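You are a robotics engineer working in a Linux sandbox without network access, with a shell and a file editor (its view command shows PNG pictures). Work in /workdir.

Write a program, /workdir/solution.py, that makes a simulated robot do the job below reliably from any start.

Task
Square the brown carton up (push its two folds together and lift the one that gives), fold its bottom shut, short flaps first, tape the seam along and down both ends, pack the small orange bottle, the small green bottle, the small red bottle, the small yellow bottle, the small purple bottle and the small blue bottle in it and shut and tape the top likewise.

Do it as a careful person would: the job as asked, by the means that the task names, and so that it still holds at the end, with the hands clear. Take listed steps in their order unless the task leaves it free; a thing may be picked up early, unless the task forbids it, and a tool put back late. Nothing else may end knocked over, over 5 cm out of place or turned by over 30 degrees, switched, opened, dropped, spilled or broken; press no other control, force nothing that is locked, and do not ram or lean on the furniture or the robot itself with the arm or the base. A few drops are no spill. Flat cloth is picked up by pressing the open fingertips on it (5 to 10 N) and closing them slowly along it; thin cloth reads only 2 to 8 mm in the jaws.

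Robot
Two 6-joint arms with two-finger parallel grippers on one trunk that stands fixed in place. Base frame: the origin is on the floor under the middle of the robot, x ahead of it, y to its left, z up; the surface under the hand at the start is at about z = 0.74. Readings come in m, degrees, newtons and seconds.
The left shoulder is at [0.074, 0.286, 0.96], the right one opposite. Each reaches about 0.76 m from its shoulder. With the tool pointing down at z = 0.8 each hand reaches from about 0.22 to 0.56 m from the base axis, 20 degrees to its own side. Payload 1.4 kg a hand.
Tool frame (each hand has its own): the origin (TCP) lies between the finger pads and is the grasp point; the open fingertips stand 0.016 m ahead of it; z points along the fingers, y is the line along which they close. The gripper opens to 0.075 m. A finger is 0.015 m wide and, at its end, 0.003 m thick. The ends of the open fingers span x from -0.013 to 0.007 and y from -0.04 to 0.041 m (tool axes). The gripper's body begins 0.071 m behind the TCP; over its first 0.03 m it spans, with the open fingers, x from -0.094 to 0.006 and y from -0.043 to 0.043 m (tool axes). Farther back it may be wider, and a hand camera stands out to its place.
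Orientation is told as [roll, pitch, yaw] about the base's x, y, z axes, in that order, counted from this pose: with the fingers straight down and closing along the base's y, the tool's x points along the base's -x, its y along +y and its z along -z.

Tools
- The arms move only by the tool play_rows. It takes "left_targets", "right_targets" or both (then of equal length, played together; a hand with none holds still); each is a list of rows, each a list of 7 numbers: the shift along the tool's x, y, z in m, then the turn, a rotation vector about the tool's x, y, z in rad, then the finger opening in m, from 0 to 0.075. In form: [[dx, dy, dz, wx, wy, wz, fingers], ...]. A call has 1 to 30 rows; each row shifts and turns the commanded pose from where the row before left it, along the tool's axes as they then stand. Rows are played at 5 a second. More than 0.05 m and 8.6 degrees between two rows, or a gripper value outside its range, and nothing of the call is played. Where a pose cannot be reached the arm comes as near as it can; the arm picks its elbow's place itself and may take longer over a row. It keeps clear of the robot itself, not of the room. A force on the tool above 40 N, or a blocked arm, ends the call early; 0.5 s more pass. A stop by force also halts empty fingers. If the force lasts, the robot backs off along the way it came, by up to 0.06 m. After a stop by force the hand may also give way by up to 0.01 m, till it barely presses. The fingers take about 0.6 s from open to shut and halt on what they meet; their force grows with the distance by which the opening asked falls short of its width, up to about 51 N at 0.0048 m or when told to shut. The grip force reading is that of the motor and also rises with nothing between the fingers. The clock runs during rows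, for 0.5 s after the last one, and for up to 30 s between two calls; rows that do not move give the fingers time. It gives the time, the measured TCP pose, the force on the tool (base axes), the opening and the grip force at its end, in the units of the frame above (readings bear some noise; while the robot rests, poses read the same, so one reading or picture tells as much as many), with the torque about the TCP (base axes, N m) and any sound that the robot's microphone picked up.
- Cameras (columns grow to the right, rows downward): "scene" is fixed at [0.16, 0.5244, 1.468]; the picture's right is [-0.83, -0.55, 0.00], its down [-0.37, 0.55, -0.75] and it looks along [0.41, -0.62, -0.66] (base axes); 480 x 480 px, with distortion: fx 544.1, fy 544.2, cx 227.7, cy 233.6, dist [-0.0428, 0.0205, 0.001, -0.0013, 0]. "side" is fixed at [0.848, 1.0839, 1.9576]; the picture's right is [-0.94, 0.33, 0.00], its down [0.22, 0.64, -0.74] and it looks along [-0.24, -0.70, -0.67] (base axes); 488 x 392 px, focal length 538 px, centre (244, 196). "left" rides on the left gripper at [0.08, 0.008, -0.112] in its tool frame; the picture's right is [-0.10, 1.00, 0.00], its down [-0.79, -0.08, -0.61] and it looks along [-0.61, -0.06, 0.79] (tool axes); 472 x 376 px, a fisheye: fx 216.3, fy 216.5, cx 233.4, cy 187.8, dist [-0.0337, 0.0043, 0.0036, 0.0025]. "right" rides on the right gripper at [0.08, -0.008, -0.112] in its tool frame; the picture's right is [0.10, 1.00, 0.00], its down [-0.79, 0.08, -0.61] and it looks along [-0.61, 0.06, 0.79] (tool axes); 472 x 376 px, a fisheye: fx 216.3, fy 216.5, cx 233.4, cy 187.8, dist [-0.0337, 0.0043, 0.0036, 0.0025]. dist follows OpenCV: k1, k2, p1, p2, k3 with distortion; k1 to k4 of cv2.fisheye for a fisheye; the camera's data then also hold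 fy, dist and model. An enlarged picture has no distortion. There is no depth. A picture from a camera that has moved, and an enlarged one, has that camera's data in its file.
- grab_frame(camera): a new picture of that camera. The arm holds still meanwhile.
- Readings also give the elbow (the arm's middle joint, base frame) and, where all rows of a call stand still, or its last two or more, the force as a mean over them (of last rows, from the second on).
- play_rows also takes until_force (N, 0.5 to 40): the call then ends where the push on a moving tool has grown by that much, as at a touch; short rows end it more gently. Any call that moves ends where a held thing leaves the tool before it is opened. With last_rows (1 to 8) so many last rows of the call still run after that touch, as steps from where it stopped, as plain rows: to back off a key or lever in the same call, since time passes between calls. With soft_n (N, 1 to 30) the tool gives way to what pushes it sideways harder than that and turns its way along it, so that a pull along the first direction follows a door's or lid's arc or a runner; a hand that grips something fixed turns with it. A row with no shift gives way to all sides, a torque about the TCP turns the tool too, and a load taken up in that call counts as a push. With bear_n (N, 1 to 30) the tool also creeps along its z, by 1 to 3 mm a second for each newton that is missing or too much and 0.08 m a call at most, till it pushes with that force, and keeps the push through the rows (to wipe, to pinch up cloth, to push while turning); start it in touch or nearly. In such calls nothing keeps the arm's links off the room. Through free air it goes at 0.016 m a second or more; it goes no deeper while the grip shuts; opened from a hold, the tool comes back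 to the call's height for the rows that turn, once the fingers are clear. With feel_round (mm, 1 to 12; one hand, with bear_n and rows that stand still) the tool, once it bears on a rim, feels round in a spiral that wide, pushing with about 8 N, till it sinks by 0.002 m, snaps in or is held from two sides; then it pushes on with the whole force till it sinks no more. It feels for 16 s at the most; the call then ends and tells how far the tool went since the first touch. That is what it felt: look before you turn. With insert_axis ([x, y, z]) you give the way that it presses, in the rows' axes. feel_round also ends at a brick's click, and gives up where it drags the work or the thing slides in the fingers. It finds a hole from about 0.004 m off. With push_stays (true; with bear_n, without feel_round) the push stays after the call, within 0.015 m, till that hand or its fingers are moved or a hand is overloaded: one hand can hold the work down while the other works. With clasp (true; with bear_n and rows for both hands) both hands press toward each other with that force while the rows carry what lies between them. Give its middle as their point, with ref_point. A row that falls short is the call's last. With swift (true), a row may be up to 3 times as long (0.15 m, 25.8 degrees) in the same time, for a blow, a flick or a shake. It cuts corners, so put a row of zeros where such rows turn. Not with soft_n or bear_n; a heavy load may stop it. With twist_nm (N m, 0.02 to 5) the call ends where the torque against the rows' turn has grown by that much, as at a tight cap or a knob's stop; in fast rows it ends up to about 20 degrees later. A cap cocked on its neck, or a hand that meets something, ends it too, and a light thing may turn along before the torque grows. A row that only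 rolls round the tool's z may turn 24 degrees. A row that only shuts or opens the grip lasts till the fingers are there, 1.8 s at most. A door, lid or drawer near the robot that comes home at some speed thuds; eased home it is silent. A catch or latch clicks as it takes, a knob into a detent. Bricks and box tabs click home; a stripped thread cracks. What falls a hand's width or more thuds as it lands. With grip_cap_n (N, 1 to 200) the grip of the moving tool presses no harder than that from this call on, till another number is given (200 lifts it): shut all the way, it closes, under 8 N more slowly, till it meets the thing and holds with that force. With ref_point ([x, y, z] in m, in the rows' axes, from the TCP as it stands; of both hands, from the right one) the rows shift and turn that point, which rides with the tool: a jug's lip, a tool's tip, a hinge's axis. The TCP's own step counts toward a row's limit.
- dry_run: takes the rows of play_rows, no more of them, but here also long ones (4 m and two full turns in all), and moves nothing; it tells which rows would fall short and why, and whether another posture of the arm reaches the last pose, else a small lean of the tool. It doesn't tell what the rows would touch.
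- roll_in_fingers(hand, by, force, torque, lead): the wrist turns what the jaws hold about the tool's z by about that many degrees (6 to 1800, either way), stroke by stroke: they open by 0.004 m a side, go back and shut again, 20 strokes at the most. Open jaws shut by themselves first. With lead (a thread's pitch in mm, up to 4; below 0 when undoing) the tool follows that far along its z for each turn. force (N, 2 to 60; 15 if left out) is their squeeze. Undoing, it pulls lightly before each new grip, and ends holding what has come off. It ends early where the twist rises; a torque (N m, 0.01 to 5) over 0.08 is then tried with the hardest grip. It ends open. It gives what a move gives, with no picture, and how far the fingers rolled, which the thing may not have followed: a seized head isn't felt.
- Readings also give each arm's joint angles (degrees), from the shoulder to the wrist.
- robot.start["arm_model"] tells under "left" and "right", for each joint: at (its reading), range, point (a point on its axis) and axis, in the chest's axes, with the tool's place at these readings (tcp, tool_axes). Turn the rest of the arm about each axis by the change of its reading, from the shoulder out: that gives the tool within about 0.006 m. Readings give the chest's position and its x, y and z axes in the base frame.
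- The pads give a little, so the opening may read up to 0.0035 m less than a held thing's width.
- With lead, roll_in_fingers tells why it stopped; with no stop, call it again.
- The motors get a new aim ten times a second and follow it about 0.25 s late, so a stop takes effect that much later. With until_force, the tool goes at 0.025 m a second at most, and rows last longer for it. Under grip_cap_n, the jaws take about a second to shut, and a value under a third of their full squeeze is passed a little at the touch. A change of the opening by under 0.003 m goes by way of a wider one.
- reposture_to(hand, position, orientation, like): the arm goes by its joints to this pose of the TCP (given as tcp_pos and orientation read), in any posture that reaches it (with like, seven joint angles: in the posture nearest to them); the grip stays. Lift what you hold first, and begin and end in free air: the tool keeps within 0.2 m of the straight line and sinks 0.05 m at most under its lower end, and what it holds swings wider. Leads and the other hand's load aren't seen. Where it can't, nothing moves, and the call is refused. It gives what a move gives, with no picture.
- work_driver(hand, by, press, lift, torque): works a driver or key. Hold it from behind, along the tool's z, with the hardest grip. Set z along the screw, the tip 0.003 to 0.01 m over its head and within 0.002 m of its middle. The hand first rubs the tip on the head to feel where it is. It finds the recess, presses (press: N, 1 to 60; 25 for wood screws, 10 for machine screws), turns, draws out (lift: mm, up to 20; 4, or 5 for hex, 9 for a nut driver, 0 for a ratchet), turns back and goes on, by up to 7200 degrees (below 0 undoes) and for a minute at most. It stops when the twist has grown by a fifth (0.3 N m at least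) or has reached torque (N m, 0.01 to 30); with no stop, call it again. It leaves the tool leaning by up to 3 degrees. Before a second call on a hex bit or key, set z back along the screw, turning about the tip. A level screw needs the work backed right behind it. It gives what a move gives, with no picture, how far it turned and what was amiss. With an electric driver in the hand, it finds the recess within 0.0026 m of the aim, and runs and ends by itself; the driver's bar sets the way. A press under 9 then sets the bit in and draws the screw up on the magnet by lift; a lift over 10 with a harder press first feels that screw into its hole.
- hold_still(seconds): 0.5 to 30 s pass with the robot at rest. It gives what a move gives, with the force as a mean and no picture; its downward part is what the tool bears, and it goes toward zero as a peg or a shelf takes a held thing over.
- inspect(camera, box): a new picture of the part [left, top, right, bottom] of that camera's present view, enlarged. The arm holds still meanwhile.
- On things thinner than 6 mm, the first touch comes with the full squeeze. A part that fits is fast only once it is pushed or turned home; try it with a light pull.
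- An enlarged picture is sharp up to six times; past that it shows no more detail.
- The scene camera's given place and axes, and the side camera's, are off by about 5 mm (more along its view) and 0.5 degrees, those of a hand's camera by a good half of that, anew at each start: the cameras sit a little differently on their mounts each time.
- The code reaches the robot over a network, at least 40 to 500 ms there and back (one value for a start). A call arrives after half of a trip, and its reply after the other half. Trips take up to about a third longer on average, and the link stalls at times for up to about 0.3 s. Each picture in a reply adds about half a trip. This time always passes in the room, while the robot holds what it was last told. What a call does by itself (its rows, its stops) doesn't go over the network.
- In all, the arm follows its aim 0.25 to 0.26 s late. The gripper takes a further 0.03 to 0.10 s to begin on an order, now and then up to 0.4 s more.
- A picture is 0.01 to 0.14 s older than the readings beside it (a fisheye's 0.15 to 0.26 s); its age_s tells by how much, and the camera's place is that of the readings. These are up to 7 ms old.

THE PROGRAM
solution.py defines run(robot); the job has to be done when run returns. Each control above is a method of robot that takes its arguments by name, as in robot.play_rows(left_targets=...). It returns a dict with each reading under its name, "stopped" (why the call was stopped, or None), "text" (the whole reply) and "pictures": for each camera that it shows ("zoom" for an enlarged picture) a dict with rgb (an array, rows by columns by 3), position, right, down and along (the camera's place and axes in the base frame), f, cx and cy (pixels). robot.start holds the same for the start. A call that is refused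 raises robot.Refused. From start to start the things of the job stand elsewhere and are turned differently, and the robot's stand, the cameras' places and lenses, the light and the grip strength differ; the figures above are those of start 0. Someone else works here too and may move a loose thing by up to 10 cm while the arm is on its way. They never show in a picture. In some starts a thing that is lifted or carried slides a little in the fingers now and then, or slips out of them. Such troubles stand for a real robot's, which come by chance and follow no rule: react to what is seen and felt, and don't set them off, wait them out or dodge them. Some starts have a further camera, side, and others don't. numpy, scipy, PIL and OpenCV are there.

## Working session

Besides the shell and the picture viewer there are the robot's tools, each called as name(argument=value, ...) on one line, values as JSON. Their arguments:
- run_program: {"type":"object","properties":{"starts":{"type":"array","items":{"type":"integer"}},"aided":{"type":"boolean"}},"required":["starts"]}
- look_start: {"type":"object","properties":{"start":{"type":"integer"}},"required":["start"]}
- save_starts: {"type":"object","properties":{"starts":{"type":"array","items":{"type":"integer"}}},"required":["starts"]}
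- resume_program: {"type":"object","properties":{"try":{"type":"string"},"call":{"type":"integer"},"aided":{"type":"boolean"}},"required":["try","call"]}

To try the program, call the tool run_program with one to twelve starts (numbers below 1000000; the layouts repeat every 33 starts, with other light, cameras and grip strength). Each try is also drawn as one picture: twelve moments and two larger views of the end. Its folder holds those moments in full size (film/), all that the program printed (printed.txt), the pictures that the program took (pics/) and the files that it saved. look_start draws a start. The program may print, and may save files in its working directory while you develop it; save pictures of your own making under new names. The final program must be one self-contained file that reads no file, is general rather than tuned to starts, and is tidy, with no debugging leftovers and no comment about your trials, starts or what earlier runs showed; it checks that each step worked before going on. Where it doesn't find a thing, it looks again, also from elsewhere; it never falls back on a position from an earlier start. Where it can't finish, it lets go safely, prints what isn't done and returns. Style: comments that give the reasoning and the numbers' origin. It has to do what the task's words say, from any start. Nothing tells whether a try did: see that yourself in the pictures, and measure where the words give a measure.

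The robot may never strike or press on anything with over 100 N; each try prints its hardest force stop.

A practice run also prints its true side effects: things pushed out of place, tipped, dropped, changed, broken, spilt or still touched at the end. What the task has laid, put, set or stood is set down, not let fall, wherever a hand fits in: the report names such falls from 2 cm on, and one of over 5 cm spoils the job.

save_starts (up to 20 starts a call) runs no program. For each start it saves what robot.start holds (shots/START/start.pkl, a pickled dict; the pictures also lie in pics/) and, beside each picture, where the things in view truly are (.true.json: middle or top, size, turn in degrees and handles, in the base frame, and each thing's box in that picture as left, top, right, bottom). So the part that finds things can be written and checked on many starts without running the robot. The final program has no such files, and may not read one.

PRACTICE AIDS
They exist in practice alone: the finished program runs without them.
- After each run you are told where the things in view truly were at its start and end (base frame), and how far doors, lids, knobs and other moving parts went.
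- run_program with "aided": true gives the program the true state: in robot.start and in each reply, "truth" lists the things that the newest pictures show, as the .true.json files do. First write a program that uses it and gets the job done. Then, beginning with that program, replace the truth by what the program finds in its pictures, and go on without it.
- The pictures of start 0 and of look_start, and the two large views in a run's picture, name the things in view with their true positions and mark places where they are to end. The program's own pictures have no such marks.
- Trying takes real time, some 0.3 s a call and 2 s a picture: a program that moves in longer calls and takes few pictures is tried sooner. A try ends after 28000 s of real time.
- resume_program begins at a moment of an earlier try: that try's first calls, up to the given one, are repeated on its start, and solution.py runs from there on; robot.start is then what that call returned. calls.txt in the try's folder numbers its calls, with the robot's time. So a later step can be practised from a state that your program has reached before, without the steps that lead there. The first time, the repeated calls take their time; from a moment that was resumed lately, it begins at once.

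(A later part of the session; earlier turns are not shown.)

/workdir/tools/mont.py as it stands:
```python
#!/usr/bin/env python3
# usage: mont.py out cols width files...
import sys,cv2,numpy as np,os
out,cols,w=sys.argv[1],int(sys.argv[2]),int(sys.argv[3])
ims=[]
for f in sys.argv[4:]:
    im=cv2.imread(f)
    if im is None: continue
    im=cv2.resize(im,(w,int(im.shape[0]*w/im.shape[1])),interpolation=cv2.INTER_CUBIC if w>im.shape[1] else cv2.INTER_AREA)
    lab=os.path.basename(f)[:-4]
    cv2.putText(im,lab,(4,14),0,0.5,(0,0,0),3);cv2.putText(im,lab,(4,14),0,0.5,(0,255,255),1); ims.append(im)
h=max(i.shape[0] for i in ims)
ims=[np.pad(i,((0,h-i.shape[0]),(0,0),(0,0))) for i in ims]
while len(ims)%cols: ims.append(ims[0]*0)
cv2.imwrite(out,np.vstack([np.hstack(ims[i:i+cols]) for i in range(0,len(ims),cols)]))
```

```bash
cd /workdir; cat src/old/e11.py; echo -------; cat src/old/e14.py; echo -------; cat src/old/e15.py
```

```text
def onflap(K, n, a, along, rho=.04):
    n = vec(*n); h = .08 * n - .004 * Z if n[0] else .055 * n
    return apply(K, h + rho * (Z * cosd(a) - n * sind(a)) + .0035 * (n * cosd(a) + Z * sind(a)) + along * (Y if n[0] else X))
def flapnormal(K, n, a): return K[:3, :3] @ (n * cosd(a) + Z * sind(a))
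def flapforce(K, n, a, rho=0.04):
    return -(0.19 if n[0] else 0.27) / rho * np.clip(0.3 + a / 20, 0, 1) * flapnormal(K, n, a)
def touch(p, R, normal, y=0.0):
    """The pose in which the fingertip's foremost corner is at p on a face."""
    return at(p, R, TIP + vec(-0.005 * np.tanh(4 * normal @ R[:, 0]), y, 0))
def level(f): return f * vec(1, 1, 0)
def endwall(S, s):
    """The rim as it would be if the carton were squared about one end wall."""
    return turned(S.rim, apply(S.rim, s * LONG * X), Z, S.angles[0] - 90)
def shut(robot, A, S):
    RL = rot(X, 28) @ axes(-Z, x=-Y); R1 = lambda a: tool(58 - a / 8, -22 + a / 20, 108); R2 = tool(0, -52, -40)
    G = at(vec(-0.082, -0.004, 0.016), RL)
    A.travel('left', endwall(S, -1) @ G @ pose(-0.08 * Z), 0.06); S.look('scene', 'left')
    T = endwall(S, -1) @ G
    A.move('left', [T @ pose(-0.06 * Z), T], speed=0.08); A.fingers('left', 0); state(A, 'held', ['left'])
    K = pose(vec(0.41, 0.09, 0.921), rot(Z, -160)); u, v = K[:3, 0], K[:3, 1]
    A.move('left', [shifted(T, 0.01 * Z), shifted(K @ G, 0.01 * Z), K @ G], speed=0.06); state(A, 'placed', ['left'])
    S.rim = K @ G @ inv(T) @ S.rim; A.solids = S.solids()
    R = lambda a: touch(onflap(blend(endwall(S, 1), endwall(S, -1), min(a / 50, 1)), X, a, 0.026, 0.038), R1(a), flapnormal(K, X, a), -0.0385)
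    A.travel('right', shifted(R(0), 0.04 * u), OPEN); S.look('scene', 'right')
    a = S.angles[1]; A.move('right', [shifted(R(a), 0.025 * u), shifted(R(a), 0.006 * u)], speed=0.06); A.settle('right'); state(A, 'ready'); A.both(None, R(a), (1.5 * u, -1.5 * u)); T = A.goal['left']
    for aa in np.arange(5, 101, 5).reshape(4, -1):
        aa = np.minimum(aa, 92)
        A.follow({'left': [(T, 0, -level(flapforce(K, X, a, 0.038))) for a in aa], 'right': [(R(a), OPEN, flapforce(K, X, a, 0.038)) for a in aa]}, *HANDS); state(A, 'short1')
        if not MOCK and (skew() < 70 or TRUTH['brown carton right bottom flap']['now'] < aa[-1] - 30): raise Trouble
    A.trim['left'] = NONE; S.rim = endwall(S, -1); S.angles[:2] = 90
    L = lambda a, rho=0.043: at(onflap(S.rim, -X, a, -0.005, rho) + 0.0375 * u + 0.0025 * Z, S.rim[:3, :3] @ RL)
    A.follow({'left': [(T, OPEN, NONE)] * 3, 'right': A.path('right', push=A.push['right'])}, 'right')
    A.move('left', shifted(L(0), -0.018 * u), speed=0.08); S.look('left', shift=0.7, turn=4); state(A, 'ready2'); T = A.goal['right']
    A.move('left', shifted(L(0), -0.006 * u), speed=0.06); A.settle('left'); state(A, 'ready2'); A.both(L(0), None, (2 * u, A.push['right'] - 1.5 * u)); state(A, 'ready2')
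    for aa in np.arange(5, 101, 5).reshape(4, -1):
        aa = np.minimum(aa, 93)
        A.follow({'left': [(L(a), OPEN, flapforce(K, -X, a) - 1.5 * cosd(a) * Z) for a in aa], 'right': [(T, OPEN, flapforce(K, X, 90, 0.038) - 0.8 * level(flapforce(K, -X, a))) for a in aa]}, *HANDS); state(A, 'short2')
        if not MOCK and (skew() < 70 or TRUTH['brown carton left bottom flap']['now'] < aa[-1] - 30): raise Trouble
    zoom(robot, 'side', K[:3, 3], 0.2); S.angles[2] = 90; T = A.goal['left']
    if not MOCK and min(TRUTH['brown carton %s bottom flap' % h]['now'] for h in HANDS) < 70: return
    B = lambda a: touch(onflap(S.rim, Y, a, 0.0, 0.04), R2, flapnormal(K, Y, a))
    A.trim['right'] = NONE
    A.follow({'left': A.path('left', push=-7 * Z), 'right': A.path('right', [shifted(A.goal['right'], d) for d in (0.01 * Z + 0.008 * u, 0.025 * Z + 0.07 * u)])}, 'left')
    A.follow({'left': A.path('left', push=-7 * Z)}, 'left')
    A.solids = S.solids(); A.travel('right', shifted(B(0), 0.04 * v)); S.look('right', shift=0.7, turn=4); a = S.angles[3]; A.move('right', [shifted(B(a), 0.025 * v), shifted(B(a), 0.006 * v)], speed=0.06); A.settle('right'); state(A, 'round'); A.move('right', B(a), push=-2 * v); T = A.goal['left']
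    for aa in np.arange(3, 46, 3).reshape(3, -1):
        A.follow({'left': [(T, OPEN, -7 * Z - 0.9 * level(flapforce(K, Y, a))) for a in aa], 'right': [(B(a), 0, flapforce(K, Y, a)) for a in aa]}, *HANDS); state(A, 'far')
    zoom(robot, 'side', K[:3, 3], 0.2)
    if not MOCK and TRUTH['brown carton back bottom flap']['now'] < 30: return
    A.trim['left'] = NONE
    A.both(None, None, (-6 * Z, -6 * Z - 1.5 * v)); A.move('left', T @ pose(-0.09 * Z), speed=0.08); state(A, 'out')
    A.play({'right': [(B(a), 0, -6 * Z - 2 * v * cosd(a)) for a in range(50, 91, 8)]}); A.trim['right'] = NONE; A.move('right', push=-12 * Z); state(A, 'far90')
    RN = K[:3, :3] @ rot(X, 55) @ axes(-Z, x=-Y); S.angles[3] = 90
    N = lambda a: touch(onflap(S.rim, -Y, a, -0.012), RN, flapnormal(K, -Y, a))
    A.solids = S.solids(); A.travel('left', shifted(N(0), -0.04 * v), 0); S.look('left', shift=1, turn=4); a = S.angles[4]; A.move('left', [shifted(N(a), -0.025 * v), shifted(N(a), -0.006 * v)], speed=0.06); A.settle('left'); A.move('left', N(a), push=2 * v); T = A.goal['right']
    for aa in np.arange(5, 91, 5).reshape(3, -1):
        A.follow({'left': [(N(a), 0, flapforce(K, -Y, a)) for a in aa], 'right': [(T, 0, -12 * Z - 0.6 * level(flapforce(K, -Y, a))) for a in aa]}, 'left'); state(A, 'near')
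    zoom(robot, 'side', K[:3, 3], 0.2); robot.hold_still(seconds=3)
    A.trim['left'] = NONE
    A.both([N(70), N(45), shifted(N(30), 0.03 * Z)], [B(70), B(45), shifted(B(30), 0.03 * Z)], speed=0.05); state(A, 'free')
    S.angles[3:5] = 50; A.solids = S.solids()
    A.travel('left', at(vec(0.3, 0.42, 0.95), DOWN)); S.look('scene', 'right'); A.fingers('left', OPEN); state(A, 'end', [])
def run(robot):
    robot, A = begin(robot, (26, 68)); S = robot.S
    try:
        A.fingers('left', 0.06); S.rim = rim(); S.angles[0] = 80; A.solids = S.solids()
        shut(robot, A, S)
    except Trouble: zoom(robot, 'side', vec(0.42, 0.09, 0.9), 0.2)
-------

def run(robot):
    robot, A = begin(robot, (34, 153)); S = robot.S
    try:
        G = pose(vec(0.565, 0.363, 0.769), rot(Z, 2))
        G2 = at(apply(G, ROLL) + vec(-0.02, 0.008, 0), rot(Z, 63), ROLL)
        Q = lambda: S.rim @ pose(NONE, rot(Z, 180))
        side = lambda s, a, y, rho, off=0.0: vec(s, y * (WIDE - rho * sind(a) + (CARD + off) * cosd(a)), rho * cosd(a) + (CARD + off) * sind(a))
        force = lambda a, y, f: Q()[:3, :3] @ vec(0, -y * 0.5 * cosd(a), -1) * f
        W = 0.072
        L = lambda a, off=0.0: Q() @ at(side(-0.058, a, 1, 0.043, off), rot(X, -33) @ rot(Y, -20) @ rot(Z, -90) @ DOWN, TIP + 0.002 * X)
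        R = lambda a, off=0.0: Q() @ at(side(0.06, a, -1, 0.036, off), rot(Z, 55) @ rot(Y, -36) @ DOWN, TIP + vec(0.004, -W / 2 - 0.001, 0))
        aR, aL = S.angles[3:5]
        A.both(L(aL, 0.008), shifted(R(aR, 0.012), 0.02 * Z), grips=(0, W), speed=0.05); A.settle('left')
        A.move('left', L(aL), push=force(aL, 1, 2)); state(A, 'touch')
        for ss in np.linspace(0.1, 1.1, 9).reshape(3, 3):
            A.follow({'left': [(L(a), 0, force(a, 1, min(9, 2 + (a - aL) / 2.5))) for a in np.interp(ss, (0, 1), (aL, 90))]}, 'left'); state(A, 'press', ['left'])
        S.angles[4] = 90; S.look('right', shift=0.7, turn=4); aR = S.angles[3]
        A.move('right', R(aR, 0.008), speed=0.05); A.settle('right'); A.move('right', R(aR), push=force(aR, -1, 2))
        for ss in np.linspace(0.1, 1.1, 9).reshape(3, 3):
            A.follow({'right': [(R(a), W, force(a, -1, min(10, 2 + (a - aR) / 2.5))) for a in np.interp(ss, (0, 1), (aR, 90))]}, 'right'); state(A, 'press', ['right'])
        A.trim['left'] = NONE; A.trim['right'] = NONE
        A.both(shifted(L(90), 0.03 * Z), None, (NONE, -17 * Z), speed=0.03); state(A, 'held'); zoom(robot, 'side', S.rim[:3, 3], 0.15)
        if not MOCK and min(TRUTH['brown carton %s bottom flap' % h]['now'] for h in ('front', 'back')) < 75: return
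        S.angles[3:5] = 90; A.solids = S.solids() + gun_solids(G2)
        A.travel('left', shifted(G2 @ WORK_GRIP, 0.08 * Z), 0.055); G3 = true_gun(robot); print(G2[:3, 3])
        take_gun(A, G2 if MOCK else G3, WORK_GRIP); A.solids = S.solids()
        A.point['left'] = apply(inv(WORK_GRIP), ROLLER)
        U = lambda s, z, lean, y=0.0: Q() @ upright(s, z, lean, y) @ WORK_GRIP
        A.travel('left', U(-0.13, -0.05, -5)); A.settle('left'); state(A, 'before')
        zoom(robot, 'scene', apply(Q(), -0.06 * X), 0.15); zoom(robot, 'side', apply(Q(), -0.06 * X), 0.2); robot.grab_frame(camera='left'); robot.grab_frame(camera='right'); A.fingers('left', 0); state(A, 'end')
    except Trouble: zoom(robot, 'side', vec(0.42, 0.09, 0.9), 0.3)
-------

def run(robot):
    robot, A = begin(robot, (41, 249)); S = robot.S
    try:
        S.rim = rim(); A.solids = S.solids() + bottles()
        Q = lambda: S.rim @ pose(NONE, rot(Z, 180)); e = Q()[:3, 0]
        U = lambda s, z, lean, y=0.0: Q() @ upright(s, z, lean, y) @ WORK_GRIP
        where = lambda: apply(inv(Q()), A.tip('left'))
        A.move('right', A.goal['right'] @ pose(-0.04 * Z), speed=0.05)
        A.travel('left', pose(vec(0.5, 0.36, 0.85), rot(Z, 80)) @ WORK_GRIP)
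        A.travel('right', viewpoint(A, 'right', apply(Q(), vec(0.085, 0, -0.04)), e), OPEN); robot.grab_frame(camera='right')
        zoom(robot, 'scene', Q()[:3, 3], 0.12); zoom(robot, 'side', Q()[:3, 3], 0.12)
        R = Q() @ at(vec(0.05, -0.03, 0.0035), rot(Z, 55) @ rot(Y, -35) @ DOWN)
        A.travel('right', shifted(R, 0.03 * Z), 0); A.move('right', R, push=-16 * Z, speed=0.03); state(A, 'holder')
        A.travel('left', U(-0.125, -0.05, -15)); A.move('left', U(-0.103, -0.05, -15), speed=0.04); A.settle('left')
        for f, z in ((5, -0.05), (5, -0.04), (8, -0.04), (8, -0.02), (8, -0.002)):
            A.both(U(-0.0955, z, -15), None, (f * e, -16 * Z - 0.6 * f * e), speed=0.02); state(A, 'wall %s' % where().round(3), ['left'])
        s0 = where()[0]
        for z in np.arange(0.003, 0.04, 0.005):
            A.both(U(-0.0955, z, -15), None, (3 * e, -14 * Z - e), speed=0.03); state(A, 'up %s' % where().round(3), ['left'])
            if where()[0] > s0 + 0.01: break
        A.move('left', U(-0.065, 0.018, -15), push=-8 * Z, speed=0.02); state(A, 'top', ['left'])
        A.move('left', U(-0.03, 0.018, -15), push=-8 * Z, speed=0.02); state(A, 'top', ['left'])
        for z in (0.05, 0.08, 0.11):
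            A.move('left', U(-0.03, z, -15), speed=0.04); state(A, 'lift', ['left'])
        zoom(robot, 'scene', Q()[:3, 3], 0.15)
        A.move('right', A.goal['right'] @ pose(-0.04 * Z), speed=0.05)
        A.travel('left', pose(vec(0.5, 0.36, 0.85), rot(Z, 80)) @ WORK_GRIP)
        A.travel('right', viewpoint(A, 'right', apply(Q(), vec(-0.085, 0, -0.04)), -e), OPEN); robot.grab_frame(camera='right')
        zoom(robot, 'scene', Q()[:3, 3], 0.12); A.fingers('left', 0); state(A, 'end')
    except Trouble: zoom(robot, 'side', vec(0.42, 0.09, 0.9), 0.3)
```

```bash
cd /workdir; for r in 036 038 039 040 041; do echo "--- $r"; sed -n '/^def run/,$p' runs/${r}_start26/solution.py; done; ls runs | tail -30
```

```text
--- 036
def run(robot):
    robot, A = begin(robot, (34, 153)); S = robot.S
    try:
        G = pose(vec(0.565, 0.363, 0.769), rot(Z, 2))
        G2 = at(apply(G, ROLL) + vec(-0.02, 0.008, 0), rot(Z, 63), ROLL)
        Q = lambda: S.rim @ pose(NONE, rot(Z, 180))
        side = lambda s, a, y, rho, off=0.0: vec(s, y * (WIDE - rho * sind(a) + (CARD + off) * cosd(a)), rho * cosd(a) + (CARD + off) * sind(a))
        force = lambda a, y, f: Q()[:3, :3] @ vec(0, -y * 0.5 * cosd(a), -1) * f
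        W = 0.072
        L = lambda a, off=0.0: Q() @ at(side(-0.058, a, 1, 0.043, off), rot(X, -33) @ rot(Y, -20) @ rot(Z, -90) @ DOWN, TIP + 0.002 * X)
        R = lambda a, off=0.0: Q() @ at(side(0.06, a, -1, 0.036, off), rot(Z, 55) @ rot(Y, -36) @ DOWN, TIP + vec(0.004, -W / 2 - 0.001, 0))
        aR, aL = S.angles[3:5]
        A.both(L(aL, 0.008), shifted(R(aR, 0.012), 0.02 * Z), grips=(0, W), speed=0.05); A.settle('left')
        A.move('left', L(aL), push=force(aL, 1, 2)); state(A, 'touch')
        for ss in np.linspace(0.1, 1.1, 9).reshape(3, 3):
            A.follow({'left': [(L(a), 0, force(a, 1, min(9, 2 + (a - aL) / 2.5))) for a in np.interp(ss, (0, 1), (aL, 90))]}, 'left'); state(A, 'press', ['left'])
        S.angles[4] = 90; S.look('right', shift=0.7, turn=4); aR = S.angles[3]
        A.move('right', R(aR, 0.008), speed=0.05); A.settle('right'); A.move('right', R(aR), push=force(aR, -1, 2))
        for ss in np.linspace(0.1, 1.1, 9).reshape(3, 3):
            A.follow({'right': [(R(a), W, force(a, -1, min(10, 2 + (a - aR) / 2.5))) for a in np.interp(ss, (0, 1), (aR, 90))]}, 'right'); state(A, 'press', ['right'])
        A.trim['left'] = NONE; A.trim['right'] = NONE
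        A.both(shifted(L(90), 0.03 * Z), None, (NONE, -17 * Z), speed=0.03); state(A, 'held'); zoom(robot, 'side', S.rim[:3, 3], 0.15)
        if not MOCK and min(TRUTH['brown carton %s bottom flap' % h]['now'] for h in ('front', 'back')) < 75: return
        S.angles[3:5] = 90; A.solids = S.solids() + gun_solids(G2)
        A.travel('left', shifted(G2 @ WORK_GRIP, 0.08 * Z), 0.055); G3 = true_gun(robot); print(G2[:3, 3])
        take_gun(A, G2 if MOCK else G3, WORK_GRIP); A.solids = S.solids()
        A.point['left'] = apply(inv(WORK_GRIP), ROLLER)
        U = lambda s, z, lean, y=0.0: Q() @ upright(s, z, lean, y) @ WORK_GRIP
        A.travel('left', U(-0.13, -0.05, -5)); A.settle('left'); state(A, 'before')
        zoom(robot, 'scene', apply(Q(), -0.06 * X), 0.15); zoom(robot, 'side', apply(Q(), -0.06 * X), 0.2); robot.grab_frame(camera='left'); robot.grab_frame(camera='right'); A.fingers('left', 0); state(A, 'end')
    except Trouble: zoom(robot, 'side', vec(0.42, 0.09, 0.9), 0.3)
--- 038
def run(robot):
    robot, A = begin(robot, (37, 176)); S = robot.S
    try:
        Q = lambda: S.rim @ pose(NONE, rot(Z, 180))
        A.solids = S.solids()
        A.point['left'] = apply(inv(WORK_GRIP), ROLLER)
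        U = lambda s, z, lean, y=0.0: Q() @ upright(s, z, lean, y) @ WORK_GRIP
        A.travel('left', U(-0.125, -0.05, -5)); A.settle('left'); state(A, 'before')
        robot.grab_frame(camera='left'); robot.grab_frame(camera='right'); e = Q()[:3, 0]
        def pics(s): zoom(robot, 'scene', apply(Q(), s * X), 0.13); zoom(robot, 'side', apply(Q(), s * X), 0.13)
        pics(-0.07)
        A.move('left', U(-0.103, -0.055, -5), speed=0.04); A.settle('left')
        A.both(U(-0.0955, -0.055, -5), None, (4 * e, -13 * Z - 2 * e), speed=0.02); state(A, 'wall')
        for z in (-0.03, -0.003):
            A.follow({'left': A.path('left', U(-0.0955, z, -5), push=4 * e, speed=0.03)}); state(A, 'up')
        pics(-0.07)
        A.play({'left': [(U(-0.08 - 0.0155 * cosd(a), 0.0155 * sind(a), -5), 0, 4 * e * cosd(a) - 5 * Z * sind(a)) for a in range(15, 91, 15)]}); state(A, 'edge')
        A.move('left', U(-0.06, 0.0155, -5), push=-10 * Z, speed=0.03); state(A, 'top')
        pics(-0.07); robot.grab_frame(camera='right'); A.fingers('left', 0); state(A, 'end')
    except Trouble: zoom(robot, 'side', vec(0.42, 0.09, 0.9), 0.3)
--- 039
def run(robot):
    robot, A = begin(robot, (38, 194)); S = robot.S
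    try:
        Q = lambda: S.rim @ pose(NONE, rot(Z, 180))
        U = lambda s, z, lean, y=0.0: Q() @ upright(s, z, lean, y) @ WORK_GRIP
        e = Q()[:3, 0]
        def pics(s): zoom(robot, 'scene', apply(Q(), s * X), 0.11); zoom(robot, 'side', apply(Q(), s * X), 0.11)
        where = lambda: apply(inv(Q()), A.tip('left'))
        s0 = where()[0]
        for z in np.arange(0.003, 0.04, 0.005):
            A.move('left', U(-0.0955, z, -5), push=3 * e, speed=0.03); state(A, 'up %s' % where().round(3), ['left'])
            if where()[0] > s0 + 0.013: break
        A.move('left', U(-0.065, 0.018, -5), push=-8 * Z, speed=0.02); state(A, 'top', ['left'])
        A.follow({'left': A.path('left', U(-0.045, 0.018, -5), push=-10 * Z, speed=0.02)}); state(A, 'top', ['left'])
        pics(-0.06); robot.grab_frame(camera='right')
        A.move('right', A.goal['right'] @ pose(-0.04 * Z), speed=0.03); state(A, 'let go', ['left'])
        A.travel('right', Q() @ at(vec(0.0, -0.13, 0.02), rot(Z, 55) @ rot(Y, -20) @ DOWN))
        A.move('left', U(0.0, 0.018, 5), push=-10 * Z, speed=0.03); state(A, 'top', ['left'])
        A.move('left', U(0.04, 0.018, 15), push=-10 * Z, speed=0.03); state(A, 'top', ['left'])
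        pics(0); robot.grab_frame(camera='right'); A.fingers('left', 0); state(A, 'end')
    except Trouble: zoom(robot, 'side', vec(0.42, 0.09, 0.9), 0.3)
--- 040
def run(robot):
    robot, A = begin(robot, (39, 211)); S = robot.S
    try:
        Q = lambda: S.rim @ pose(NONE, rot(Z, 180))
        U = lambda s, z, lean, y=0.0: Q() @ upright(s, z, lean, y) @ WORK_GRIP
        e = Q()[:3, 0]
        def pics(s): zoom(robot, 'side', apply(Q(), vec(s, 0, -0.02)), 0.1); robot.grab_frame(camera='right')
        where = lambda: apply(inv(Q()), A.tip('left'))
        A.move('left', U(0.06, 0.016, 52), push=-7 * Z + 2 * e, speed=0.03, spin=15); state(A, 'lean', ['left'])
        R = Q() @ at(vec(-0.02, -0.04, 0.0035), rot(Z, 70) @ rot(Y, -35) @ DOWN)
        A.fingers('right', 0); A.travel('right', shifted(R, 0.015 * Z)); A.settle('right'); A.move('right', R, push=-14 * Z, speed=0.03); state(A, 'holder')
        z0 = where()[2]
        for s in np.arange(0.08, 0.125, 0.006):
            A.move('left', U(s, 0.013, 52), push=-3 * Z + 2 * e, speed=0.03); state(A, 'edge %s' % where().round(3), ['left'])
            if where()[2] < z0 - 0.012: break
        A.both(U(0.097, -0.015, 52), None, (-6 * e - 2 * Z, -14 * Z + 3 * e), speed=0.02); state(A, 'wall %s' % where().round(3))
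        pics(0.08)
        for z in (-0.04, -0.07):
            A.move('left', U(0.097, z, 52), push=-6 * e - 2 * Z, speed=0.03); state(A, 'down %s' % where().round(3), ['left'])
        pics(0.08)
        for lean in (40, 28, 16):
            T = Q() @ at(vec(0.085, -0.046, 0)[[0, 2, 1]], upright(0, 0, lean)[:3, :3], vec(0.131, -0.025, 0)) @ WORK_GRIP
            A.move('left', T, push=-6 * e - 2 * Z, speed=0.03, spin=15); state(A, 'tilt %s' % where().round(3), ['left'])
        pics(0.08)
        A.both(shifted(T, 0.03 * e), None, (NONE, -14 * Z), speed=0.02); state(A, 'off %s' % where().round(3), ['left'])
        pics(0.08); A.fingers('left', 0); state(A, 'end')
    except Trouble: zoom(robot, 'side', vec(0.42, 0.09, 0.9), 0.3)
--- 041
def run(robot):
    robot, A = begin(robot, (40, 236)); S = robot.S
    try:
        Q = lambda: S.rim @ pose(NONE, rot(Z, 180))
        U = lambda s, z, lean, y=0.0: Q() @ upright(s, z, lean, y) @ WORK_GRIP
        def pics(): zoom(robot, 'side', apply(Q(), vec(0.13, 0, -0.07)), 0.075)
        where = lambda: apply(inv(Q()), A.tip('left'))
        for s, z, lean in ((0.15, -0.09, 16), (0.17, -0.11, 16), (0.19, -0.14, 10), (0.2, -0.145, 0), (0.24, -0.145, -20)):
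            A.move('left', U(s, z, lean), speed=0.03, spin=20); state(A, 'at %s' % where().round(3), ['left']); pics()
        robot.grab_frame(camera='right'); A.fingers('left', 0); state(A, 'end')
    except Trouble: zoom(robot, 'side', vec(0.42, 0.09, 0.9), 0.3)
021_start26
022_start26
023_start26
024_start26
025_start26
026_start26
027_start26
028_start26
029_start26
030_start26
031_start26
032_start26
033_start26
034_start26
035_start26
036_start26
037_start26
038_start26
039_start26
040_start26
041_start26
042_start26
043_start0
043_start22
043_start3
043_start7
044_start0
044_start2
044_start3
044_start7
```

```bash
cd /workdir; tools/o 44 2 "4square"; for r in 31 32 36; do echo "--- $r"; tools/o $r 26 . 190; done
```

```text
== 4square_up @108 t=232
 look#113 sr q0.94 K(.399 .025 .745; -93) 2 0 0 -43 0 err(-3 -6 0; 0) [.3 .3 .4 .6 1.5 1.1]
pinched #116 | r e(1 3 1; 1 0 0) F(-1.0 -1.4 -1.1) w2.6 | C [.47 .083 .743] y-93 t1 bB-42 W2
stood #122 | r e(-1 0 0; 0 0 0) F(-.8 -.2 -1.8) w2.6 | C [.446 .09 .861] y-164 t91 bB-41 W2
 look#125 sl q0.94 K(.391 .066 .926; -165) 3 0 0 -49 0 err(-4 -5 0; -1) [ .9 .9 -.1 . .9 1.3]
pinched #129 | l e(2 -1 0; 0 0 0) F(1.2 -.9 2.2) w2.6 | C [.447 .089 .861] y-164 t90 bB-42 W3
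drawn #130 | l e(-8 4 -1; 1 1 0) F(2.6 -3.9 .8) w2.6 | r e(2 1 -3; 0 0 -1) F(-3.2 2.4 -.3) w2.6 | C [.412 .11 .86] y-160 t90 bB-42 W49
drawn #131 | l e(-3 0 1; 0 0 0) F(1.9 1.8 -1.6) w2.6 | r e(1 4 1; 0 0 0) F(-5.0 -.6 -.5) w2.6 | C [.373 .089 .862] y-155 t90 bB-43 W91
drawn #132 | l e(0 -3 1; -1 -1 0) F(.3 4.6 -1.2) w2.6 | r e(1 5 2; 0 -1 0) F(-2.5 -3.8 -.2) w2.6 | C [.349 .057 .862] y-154 t89 bB-43 W135
drawn #135 | l e(0 -2 -1; -1 0 0) F(-.2 1.7 -1.5) w2.6 | r e(2 1 -1; 0 0 0) F(.1 .3 .6) w2.6 | C [.372 .085 .86] y-155 t90 bB-43 W92
 look#140 sl q0.92 K(.394 .029 .920; -155) 91 0 0 -45 0 err(-4 -6 -1; 0) [ .7 1.2 -.7 .7 .5 .9]
straight #142 | r e(-1 8 0; 2 0 0) F(-1.3 -1.8 1.1) w2.6 | C [.372 .09 .859] y-154 t90 bB14 W91
 look#147 sr q0.91 K(.398 .026 .920; -155) 90 0 0 -5 -1 err(-3 -6 -1; 0) [-. .2 .1 1.2 1.8 1.2]
square #147 | C [.377 .084 .858] y-155 t90 bB-6 W91
== 5shut @148 t=349
--- 31
 look#79 sr q[.63 .87] K(.420 .083 .923; -151) 80 -6 0 -6 -5 0 1 0 0 err(-1 1 0; -1) [-1. .1 .9 1.4 -.7 -1.3]
ready #81 | l e(3 2 -2; 0 -1 1) F(.3 -.4 .4) w2.5 | r e(-1 1 0; 0 0 0) F(-.9 -.3 .3) w74.9 | C [.404 .136 .861] y-150 t89 bB-8 W80 rB-5
short1 #83 | l e(3 5 -4; 0 -1 2) F(4.9 1.6 -1.0) w2.6 | r e(-1 -6 -1; 0 0 -1) F(-4.9 -5.2 .1) w74.9 | C [.404 .143 .86] y-153 t89 bB-8 W83 rB22
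short1 #84 | l e(5 5 -3; 0 -1 2) F(4.0 2.4 -.5) w2.6 | r e(-1 -3 0; -1 0 -1) F(-2.9 -4.8 3.4) w75.0 | C [.403 .152 .86] y-159 t90 bB-8 W89 rB46
short1 #85 | l e(6 2 -3; 1 -2 1) F(2.6 1.3 .4) w2.6 | r e(-1 -1 -3; -2 0 -1) F(-2.5 -3.5 2.7) w75.0 | C [.403 .151 .86] y-160 t90 bB-8 W90 rB79
short1 #86 | l e(8 0 -4; 1 -3 1) F(4.1 .6 .3) w2.5 | r e(-1 3 0; -1 1 -1) F(-1.6 -2.3 4.8) w75.0 | C [.404 .151 .859] y-161 t90 bB-8 W91 lB2 rB91
 look#89 l q[.76] K(.418 .095 .923; -161) 91 90 2 -6 -3 0 1 0 0 err(-6 -3 3; 0) [-.2 -.2 .8 1.8 .9 -.5]
ready2 #89 | l e(-0 2 -9; 0 1 1) F(.3 -.4 -.3) w75.0 | r e(-0 3 -1; -1 1 -1) F(-1.0 -2.2 3.0) w75.0 | C [.405 .151 .858] y-161 t90 bB-8 W91 rB92
ready2 #92 | l e(-1 2 1; 0 0 1) F(.0 .0 -.5) w75.0 | r e(-0 3 -1; -1 1 0) F(.1 -1.7 3.0) w75.0 | C [.405 .151 .858] y-161 t90 bB-8 W91 rB93
ready2 #93 | l e(-4 1 -8; 0 1 1) F(3.3 -.6 .5) w75.0 | r e(0 3 -1; -1 1 0) F(-1.1 -.3 3.1) w75.0 | C [.405 .151 .858] y-161 t90 bB-8 W91 lB3 rB94
short2 #94 | l e(7 5 -10; 1 -1 1) F(7.0 1.4 2.9) w75.0 | r e(0 3 -1; -1 1 -1) F(-3.3 -2.3 3.5) w74.9 | C [.405 .151 .858] y-161 t90 bB-8 W91 lB10 rB94
short2 #95 | l e(14 0 -3; 1 -3 1) F(6.6 1.0 1.4) w75.0 | r e(-0 4 -2; -1 2 0) F(-3.8 -.8 4.9) w75.0 | C [.405 .148 .858] y-165 t90 bB-8 W86 lB13 rB94
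--- 32
 look#90 l q[.73] K(.417 .095 .923; -160) 91 90 2 -7 -3 0 1 0 0 err(-6 -2 3; 1) [-.2 -.2 .8 1.6 .9 -.6]
ready2 #90 | l e(-3 4 -13; 1 2 1) F(.5 .2 -.8) w75.0 | r e(-2 3 -2; -1 1 0) F(-.1 -1.0 2.6) w75.0 | C [.404 .151 .858] y-161 t90 bB-8 W90 rB93
ready2 #94 | l e(-4 1 -5; 0 1 0) F(1.0 .4 .4) w75.0 | r e(-2 3 -2; -1 1 0) F(-.2 -1.3 2.8) w75.0 | C [.404 .151 .858] y-161 t90 bB-8 W90 rB94
ready2 #95 | l e(-5 3 -8; 0 1 0) F(3.7 .0 -1.3) w75.0 | r e(-1 3 -3; -1 1 0) F(-1.8 -.9 2.5) w75.0 | C [.404 .151 .859] y-161 t90 bB-8 W90 lB4 rB96
short2 #96 | l e(1 2 -8; 0 1 0) F(5.8 .9 2.0) w75.0 | r e(-1 4 -4; -1 2 0) F(-4.5 -3.3 5.3) w75.0 | C [.404 .15 .858] y-163 t90 bB-8 W86 lB13 rB96
short2 #97 | l e(9 5 -1; 1 -2 1) F(6.4 1.6 2.1) w75.0 | r e(-1 4 -4; -1 2 0) F(-4.2 -2.9 5.1) w75.0 | C [.404 .15 .858] y-163 t90 bB-8 W86 lB23 rB96
short2 #98 | l e(4 1 3; 2 -3 1) F(3.7 .6 4.9) w75.0 | r e(-1 4 -4; -1 2 0) F(-2.6 .8 3.6) w75.0 | C [.404 .15 .858] y-163 t90 bB-8 W86 lB57 rB97
short2 #99 | l e(1 0 3; 2 -2 1) F(.4 .7 4.3) w75.0 | r e(-2 2 -8; -1 4 1) F(-.4 2.7 2.2) w75.0 | C [.404 .149 .858] y-163 t90 bB-8 W86 lB80 rB105
 look#106 r q[.54] K(.411 .093 .923; -163) 88 90 93 -7 -2 1 1 0 0 err(0 7 3; -3) [-1.4 -.5 .5 1.8 -1.6 -1.3]
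round #107 | l e(-6 -2 -7; 1 0 0) F(-.2 .9 4.0) w75.0 | r e(2 -1 0; 0 0 0) F(2.0 -.8 1.0) w74.9 | C [.395 .142 .858] y-161 t90 bB4 W87 lB98 rB97
far #109 | l e(-9 -8 -6; 0 1 -1) F(-3.3 3.1 3.7) w74.9 | r e(-6 8 -2; 1 0 1) F(1.7 -4.4 .8) | C [.393 .143 .858] y-164 t90 bB37 W86 lB100 rB95
far #110 | l e(-5 -11 -3; -2 2 -1) F(-3.3 1.5 2.2) w75.0 | r e(-3 1 -2; 0 0 1) F(2.2 -3.1 3.4) | C [.393 .143 .858] y-164 t90 bB42 W86 lB97 rB91
far #111 | l e(-3 -6 -1; -3 2 -2) F(-4.0 -.1 3.5) w74.8 | r e(0 -4 0; 0 1 1) F(1.8 -4.2 4.3) | C [.393 .146 .858] y-164 t90 bB45 W87 fT3 lB94 rB88
out #114 | l e(-2 2 -1; 0 1 0) F(.4 -.3 -1.1) w75.0 | r e(0 -2 -3; -1 1 0) F(.2 -1.5 7.0) | C [.392 .147 .858] y-164 t90 bB50 W87 lB83 rB88
far90 #116 | l e(-1 2 -1; 0 0 0) F(-.7 .5 -.3) w75.0 | r e(2 -1 0; 1 -1 0) F(1.2 -1.6 15.3) | C [.391 .151 .858] y-164 t90 bB90 W86 lB90 rB90
 look#118 l q[.89] K(.404 .100 .923; -161) 89 90 93 90 -2 1 1 0 1 err(-4 2 2; 3) [-. -. .1 1.4 .9 -.7]
near #121 | l e(0 -3 2; -1 -1 -1) F(-3.2 5.3 3.2) | r e(-6 8 -1; 1 -1 1) F(.0 -3.9 16.9) | C [.394 .14 .859] y-164 t90 bB90 bT10 W86 fB13 lB90 rB90
near #122 | l e(-2 1 3; -1 0 0) F(-3.0 3.9 8.1) | r e(-5 6 -1; 1 -1 1) F(.2 -3.0 15.4) | C [.394 .139 .858] y-164 t91 bB90 bT12 W86 fB34 lB90 rB90
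near #123 | l e(-1 -4 6; -2 0 -1) F(-3.6 2.9 13.6) | r e(-4 4 -2; 1 -1 1) F(-.9 -2.2 13.9) | C [.395 .138 .858] y-164 t91 bB90 bT13 W86 fB73 lB90 rB90
free #126 | l e(-3 0 0; 0 0 0) F(-.8 .2 -1.1) | r e(-1 1 -7; -1 0 0) F(-.6 .2 -2.2) | C [.396 .133 .858] y-165 t90 bB51 W86 fB40 lB88 rB88
 look#129 sr q[.89 .69] K(.405 .081 .922; -166) 87 90 90 51 44 1 1 1 1 err(-1 4 2; -1) [-1. -.3 .3 2.5 -1.4 -.7]
end #130 | C [.396 .133 .858] y-165 t90 bB51 W86 fB40 lB88 rB88
--- 36
touch #155 | l e(-1 1 -5; 0 1 0) F(-.3 .8 2.1) | r e(1 -1 3; 0 0 0) F(-2.1 -2.4 -.6) w72.5 | C [.396 .131 .858] y-164 t90 bB51 W86 fB42 lB88 rB88
press #156 | l e(-4 -1 -11; 1 2 0) F(.6 1.8 6.5) | C [.396 .131 .858] y-164 t90 bB51 W86 fB68 lB89 rB88
press #157 | l e(-5 3 -5; 1 2 0) F(-.1 1.2 7.2) | C [.396 .131 .858] y-164 t90 bB51 W86 fB81 lB89 rB88
press #158 | l e(-5 5 0; 2 3 0) F(-2.2 2.5 11.8) | C [.396 .13 .858] y-164 t90 bB51 W86 fB90 lB90 rB90
 look#159 r q[.84] K(.403 .079 .922; -165) 86 89 90 49 90 1 1 1 1 err(-4 4 2; -1) [-1. -.4 .4 2.4 -1. -2.1]
press #163 | r e(-3 0 -11; -1 1 0) F(.6 .3 4.8) w72.5 | C [.397 .13 .858] y-164 t90 bB87 W86 fB90 lB90 rB90
press #164 | r e(-2 -5 -6; -2 1 0) F(-1.8 -2.7 7.7) w72.4 | C [.397 .13 .858] y-164 t90 bB90 W86 fB90 lB90 rB90
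press #165 | r e(-1 -6 1; -2 1 -1) F(-2.8 -1.9 9.0) w72.4 | C [.397 .13 .858] y-164 t90 bB90 W86 fB90 lB90 rB90
!! 282.5 None ['left hrm can: row 3 (row 3: the arm would meet the other arm; short by .003 m and .0 degrees)']
```

```bash
cd /workdir; ls runs/044_start2 | head -50; python3 tools/mont.py v/a.png 3 480 $(ls runs/044_start2/L*.png | tail -2) $(ls runs/032_start26/pics/*zoom.png | head -3) $(ls runs/039_start26/pics/*zoom.png | head -2 | tail -1)
```

```text
L007_scene.png
L012_left.png
L012_right.png
L012_scene.png
L064_left.png
L064_right.png
L072_left.png
L072_right.png
L072_scene.png
L076_left.png
L076_right.png
L084_left.png
L084_right.png
L084_scene.png
L090_left.png
L090_right.png
L107_left.png
L107_right.png
L113_right.png
L113_scene.png
L125_left.png
L125_scene.png
L140_left.png
L140_scene.png
L147_right.png
L147_scene.png
calls.txt
film
film.png
log.pkl
marks.pkl
out.txt
pics
printed.txt
solution.py
```

View /workdir/v/a.png

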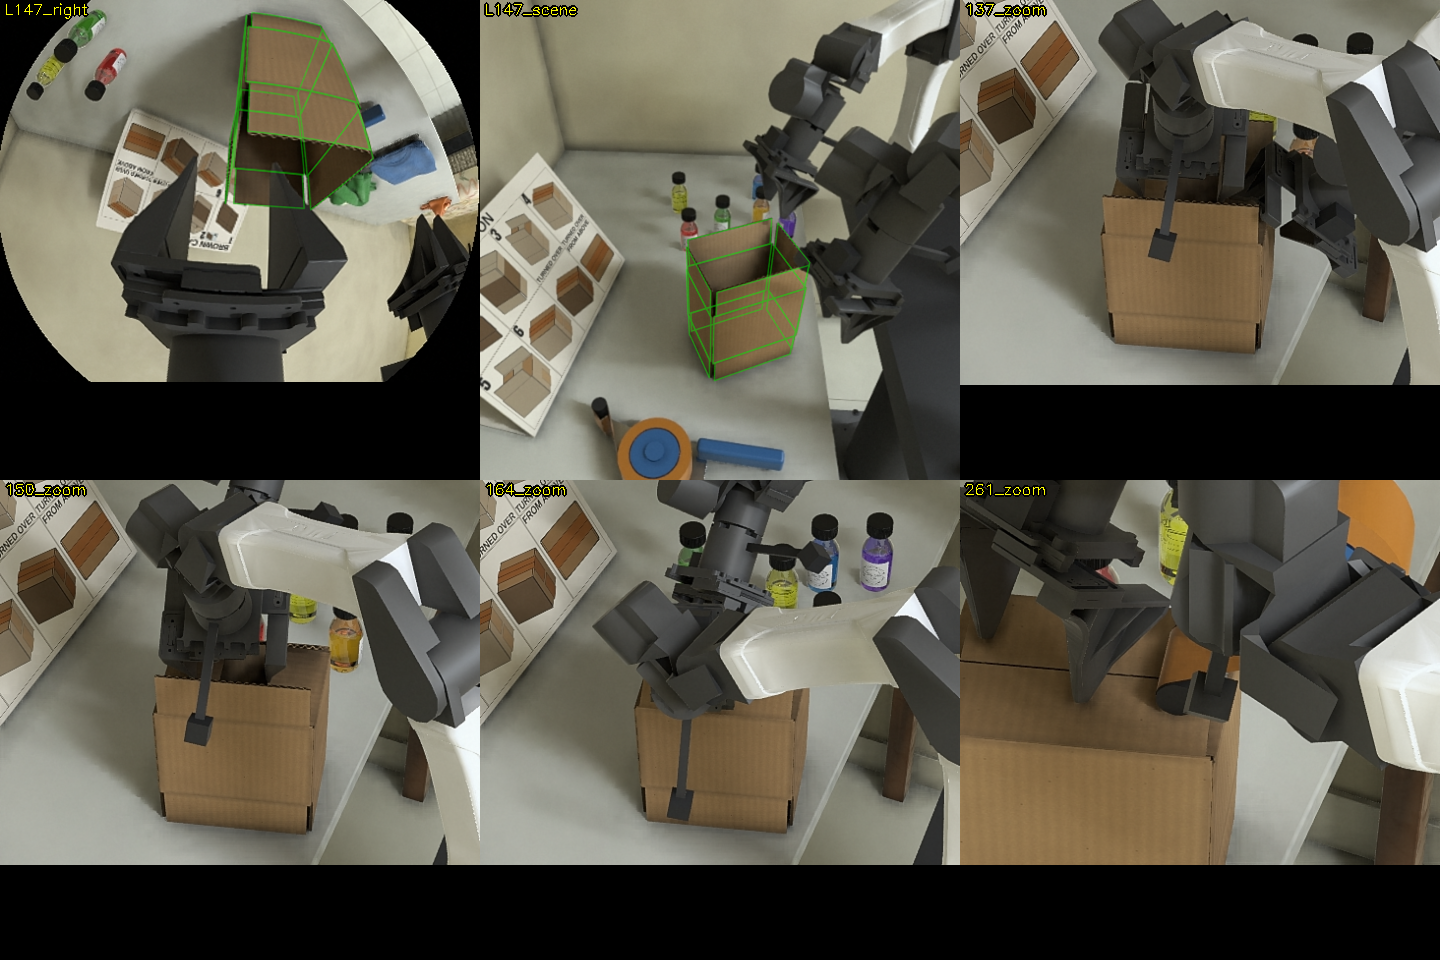

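```bash
cd /workdir; for r in 38 39 40 41 42; do echo "--- $r"; tools/o $r 26 . 150 | grep -v "^ *>.*pictures" | sed -E 's/ bB.*\| G/ G/'; done
```

```text
--- 38
before #181 | l e(1 -1 4; -1 -1 0) F(.2 .3 -5.0) w21.8 | r e(-3 -4 0; 0 0 -1) F(.2 -.4 14.3) w72.4 | C [.396 .133 .858] y-164 t90 bB90 W86 fB90 lB90 r
wall #192 | l e(4 4 -2; 1 0 1) F(-3.7 -.8 -5.4) w21.8 | r e(-4 -4 -1; -1 1 0) F(2.0 -.2 14.5) w72.4 | C [.396 .133 .858] y-164 t90 bB90 W86 fB90 lB90 
up #193 | l e(5 3 0; 0 -1 1) F(-3.8 -1.0 -6.2) w21.8 | r e(-4 -4 -1; -1 1 0) F(1.1 -.8 14.2) w72.4 | C [.396 .133 .858] y-164 t90 bB90 W86 fB90 lB90 r
up #194 | l e(5 3 2; 0 -1 1) F(-3.0 -1.4 -5.9) w21.8 | r e(-4 -4 -1; 0 1 0) F(1.3 -.7 14.3) w72.4 | C [.396 .133 .858] y-164 t90 bB90 W86 fB90 lB90 rB
edge #197 | l e(-25 15 -37; 4 7 0) F(-1.7 .4 -5.8) w21.8 | r e(-4 -4 -1; 0 1 0) F(.6 -.5 14.9) w72.4 | C [.396 .133 .858] y-164 t90 bB90 W86 fB90 lB90
top #198 | l e(-63 28 -73; 7 16 1) F(-1.7 1.0 -5.3) w21.8 | r e(-4 -4 -1; -1 1 0) F(.9 -.2 14.5) w72.4 | C [.396 .133 .858] y-164 t90 bB90 W86 fB90 lB
end #202 | l e(-63 28 -73; 6 16 1) F(-1.2 .1 -5.3) w21.8 | r e(-5 -4 -1; -1 1 0) F(.9 -.4 14.9) w72.4 | C [.396 .133 .858] y-164 t90 bB90 W86 fB90 lB9
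--- 39
up [-.091 .001 .004] #195 | l e(4 3 1; 0 -1 0) F(-3.0 -.6 -5.7) w21.8 | C [.396 .133 .858] y-164 t90 G [.254 .037 1.055] y27
up [-.07 .001 .021] #196 | l e(25 8 13; 0 -5 3) F(-.1 1.0 -5.4) w21.8 | C [.396 .133 .858] y-164 t90 G [.267 .041 1.069] y15
top #197 | l e(2 0 -3; 0 0 0) F(-1.4 1.7 3.0) w21.8 | C [.396 .133 .858] y-164 t90 G [.287 .043 1.07] y28 t89
 > heard: rip
top #198 | l e(-12 -3 -4; 0 2 -2) F(-2.4 -.6 5.7) w21.8 | C [.396 .133 .858] y-164 t90 G [.296 .047 1.072] y35 t88
let go #204 | l e(-10 -2 -4; 0 2 -2) F(-1.4 .7 5.7) w21.8 | C [.397 .13 .858] y-165 t90 G [.299 .048 1.072] y34 t89
top #206 | l e(-18 -1 -5; 0 3 -2) F(-1.6 .3 5.4) w21.8 | C [.397 .131 .858] y-165 t90 G [.361 .066 1.082] y-179 t88
 > heard: rip rip
top #207 | l e(-23 0 -5; 0 4 -2) F(-3.0 -.6 4.6) w21.8 | C [.397 .131 .858] y-165 t90 G [.423 .083 1.085] y-173 t88
 > heard: rip rip
end #211 | l e(-23 0 -5; 0 4 -2) F(-2.2 -.7 4.9) w21.8 | r e(3 -2 6; 0 0 0) F(-.8 -.4 -.3) w72.5 | C [.397 .131 .858] y-165 t90 bB90 W86 fB90 lB90 rB9
--- 40
lean #212 | l e(13 8 -4; 1 -4 1) F(-3.4 -.8 2.4) w21.8 | C [.4 .132 .861] y-165 t90 G [.548 .119 1.066] y-166 t89
 > heard: rip rip
holder #218 | l e(14 8 -5; 1 -4 2) F(-2.9 .4 2.4) w21.8 | r e(-9 -4 1; -1 1 0) F(-2.1 -.7 20.0) | C [.397 .132 .858] y-165 t90 bB90 W86 fB90 lB90 rB90
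edge [ .105 .004 -.004] #219 | l e(23 10 -16; 2 -6 2) F(-2.7 .1 -4.7) w21.8 | C [.396 .132 .858] y-165 t90 G [.573 .125 1.05
wall [ .091 .007 -.019] #220 | l e(-7 5 -4; 0 -1 -2) F(1.9 .2 -3.3) w21.8 | r e(-7 -5 1; -1 1 0) F(-4.9 -2.2 17.8) | C [.396 .132 .858] y-165 t90 bB90
 > heard: rip
down [ .091 .008 -.041] #224 | l e(-8 6 -1; 0 -1 -2) F(5.5 1.2 -2.8) w21.8 | C [.396 .133 .858] y-165 t90 G [.574 .128 1.008
 > heard: rip
down [ .09 .007 -.071] #225 | l e(-8 5 -1; 0 0 -2) F(5.5 1.1 -2.8) w21.8 | C [.396 .133 .858] y-165 t90 G [.575 .128 .978] y
tilt [ .088 .007 -.073] #228 | l e(-12 4 -1; -1 4 1) F(9.9 2.4 -2.0) w21.8 | C [.39 .134 .858] y-162 t90 G [.555 .126 .984] 
tilt [ .1 .007 -.064] #229 | l e(-5 6 4; -1 2 1) F(8.9 3.0 1.2) w21.8 | C [.389 .135 .858] y-161 t90 G [.534 .121 1.003] y-1
tilt [ .108 .003 -.051] #230 | l e(0 3 13; -1 1 2) F(9.3 2.8 2.6) w21.8 | C [.389 .135 .858] y-161 t90 G [.509 .112 1.02] y-
off [ .134 .006 -.063] #233 | l e(-5 5 1; 0 1 0) F(-3.0 .4 -4.7) w21.8 | C [.389 .135 .858] y-161 t90 G [.529 .113 1.008] y-
end #236 | l e(-4 5 1; 0 0 0) F(-2.5 -.1 -4.2) w21.8 | r e(-10 -3 1; 0 2 0) F(-1.0 -1.3 18.6) | C [.389 .135 .858] y-161 t90 bB90 W87 fB90 lB90 rB90 |
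--- 41
at [ .148 .006 -.086] #237 | l e(-3 5 4; 0 0 0) F(-2.8 -.5 -3.9) w21.8 | C [.389 .135 .858] y-161 t90 G [.542 .117 .984] y-169 t8
at [ .17 .005 -.108] #240 | l e(-1 5 2; 0 0 0) F(-2.3 -.1 -3.6) w21.8 | C [.389 .135 .858] y-161 t90 G [.563 .122 .962] y-169 t89
 > heard: snap
at [ .192 .004 -.135] #242 | l e(1 4 5; 0 -1 0) F(-.6 .5 -2.5) w21.8 | C [.389 .135 .858] y-161 t90 G [.57 .124 .933] y-172 t89
at [ .199 .005 -.152] #244 | l e(-2 5 -7; 0 1 0) F(3.2 -.4 -5.3) w21.8 | C [.389 .135 .858] y-161 t90 G [.554 .122 .908] y13
at [ .24 .005 -.152] #246 | l e(-1 5 -7; 0 1 0) F(1.1 .6 -2.9) w21.8 | C [.389 .135 .858] y-161 t90 G [.55 .119 .884] y18 t8
end #249 | l e(-1 4 -7; 0 1 0) F(.8 -.0 -4.1) w21.8 | r e(-9 -2 1; 0 2 0) F(-1.3 -1.0 18.7) | C [.389 .135 .858] y-161 t90 G
--- 42
holder #260 | l e(-5 3 -9; -1 1 0) F(1.7 -.1 -4.0) w21.8 | r e(-9 -10 2; -1 1 -1) F(-1.1 -.9 18.5) | C [.406 .125 .858] y-169 t90 bB90 W87 fB90 lB90 r
wall [-.091 .006 -.054] #265 | l e(3 7 -4; 1 0 1) F(-4.7 -.6 -4.3) w21.8 | C [.406 .125 .858] y-169 t90 G [.237 .024 .982] y
 > heard: rip
!! 460.1 stopped in row 5 (left hand): the arm was blocked; the commanded pose is now the measured one []
```

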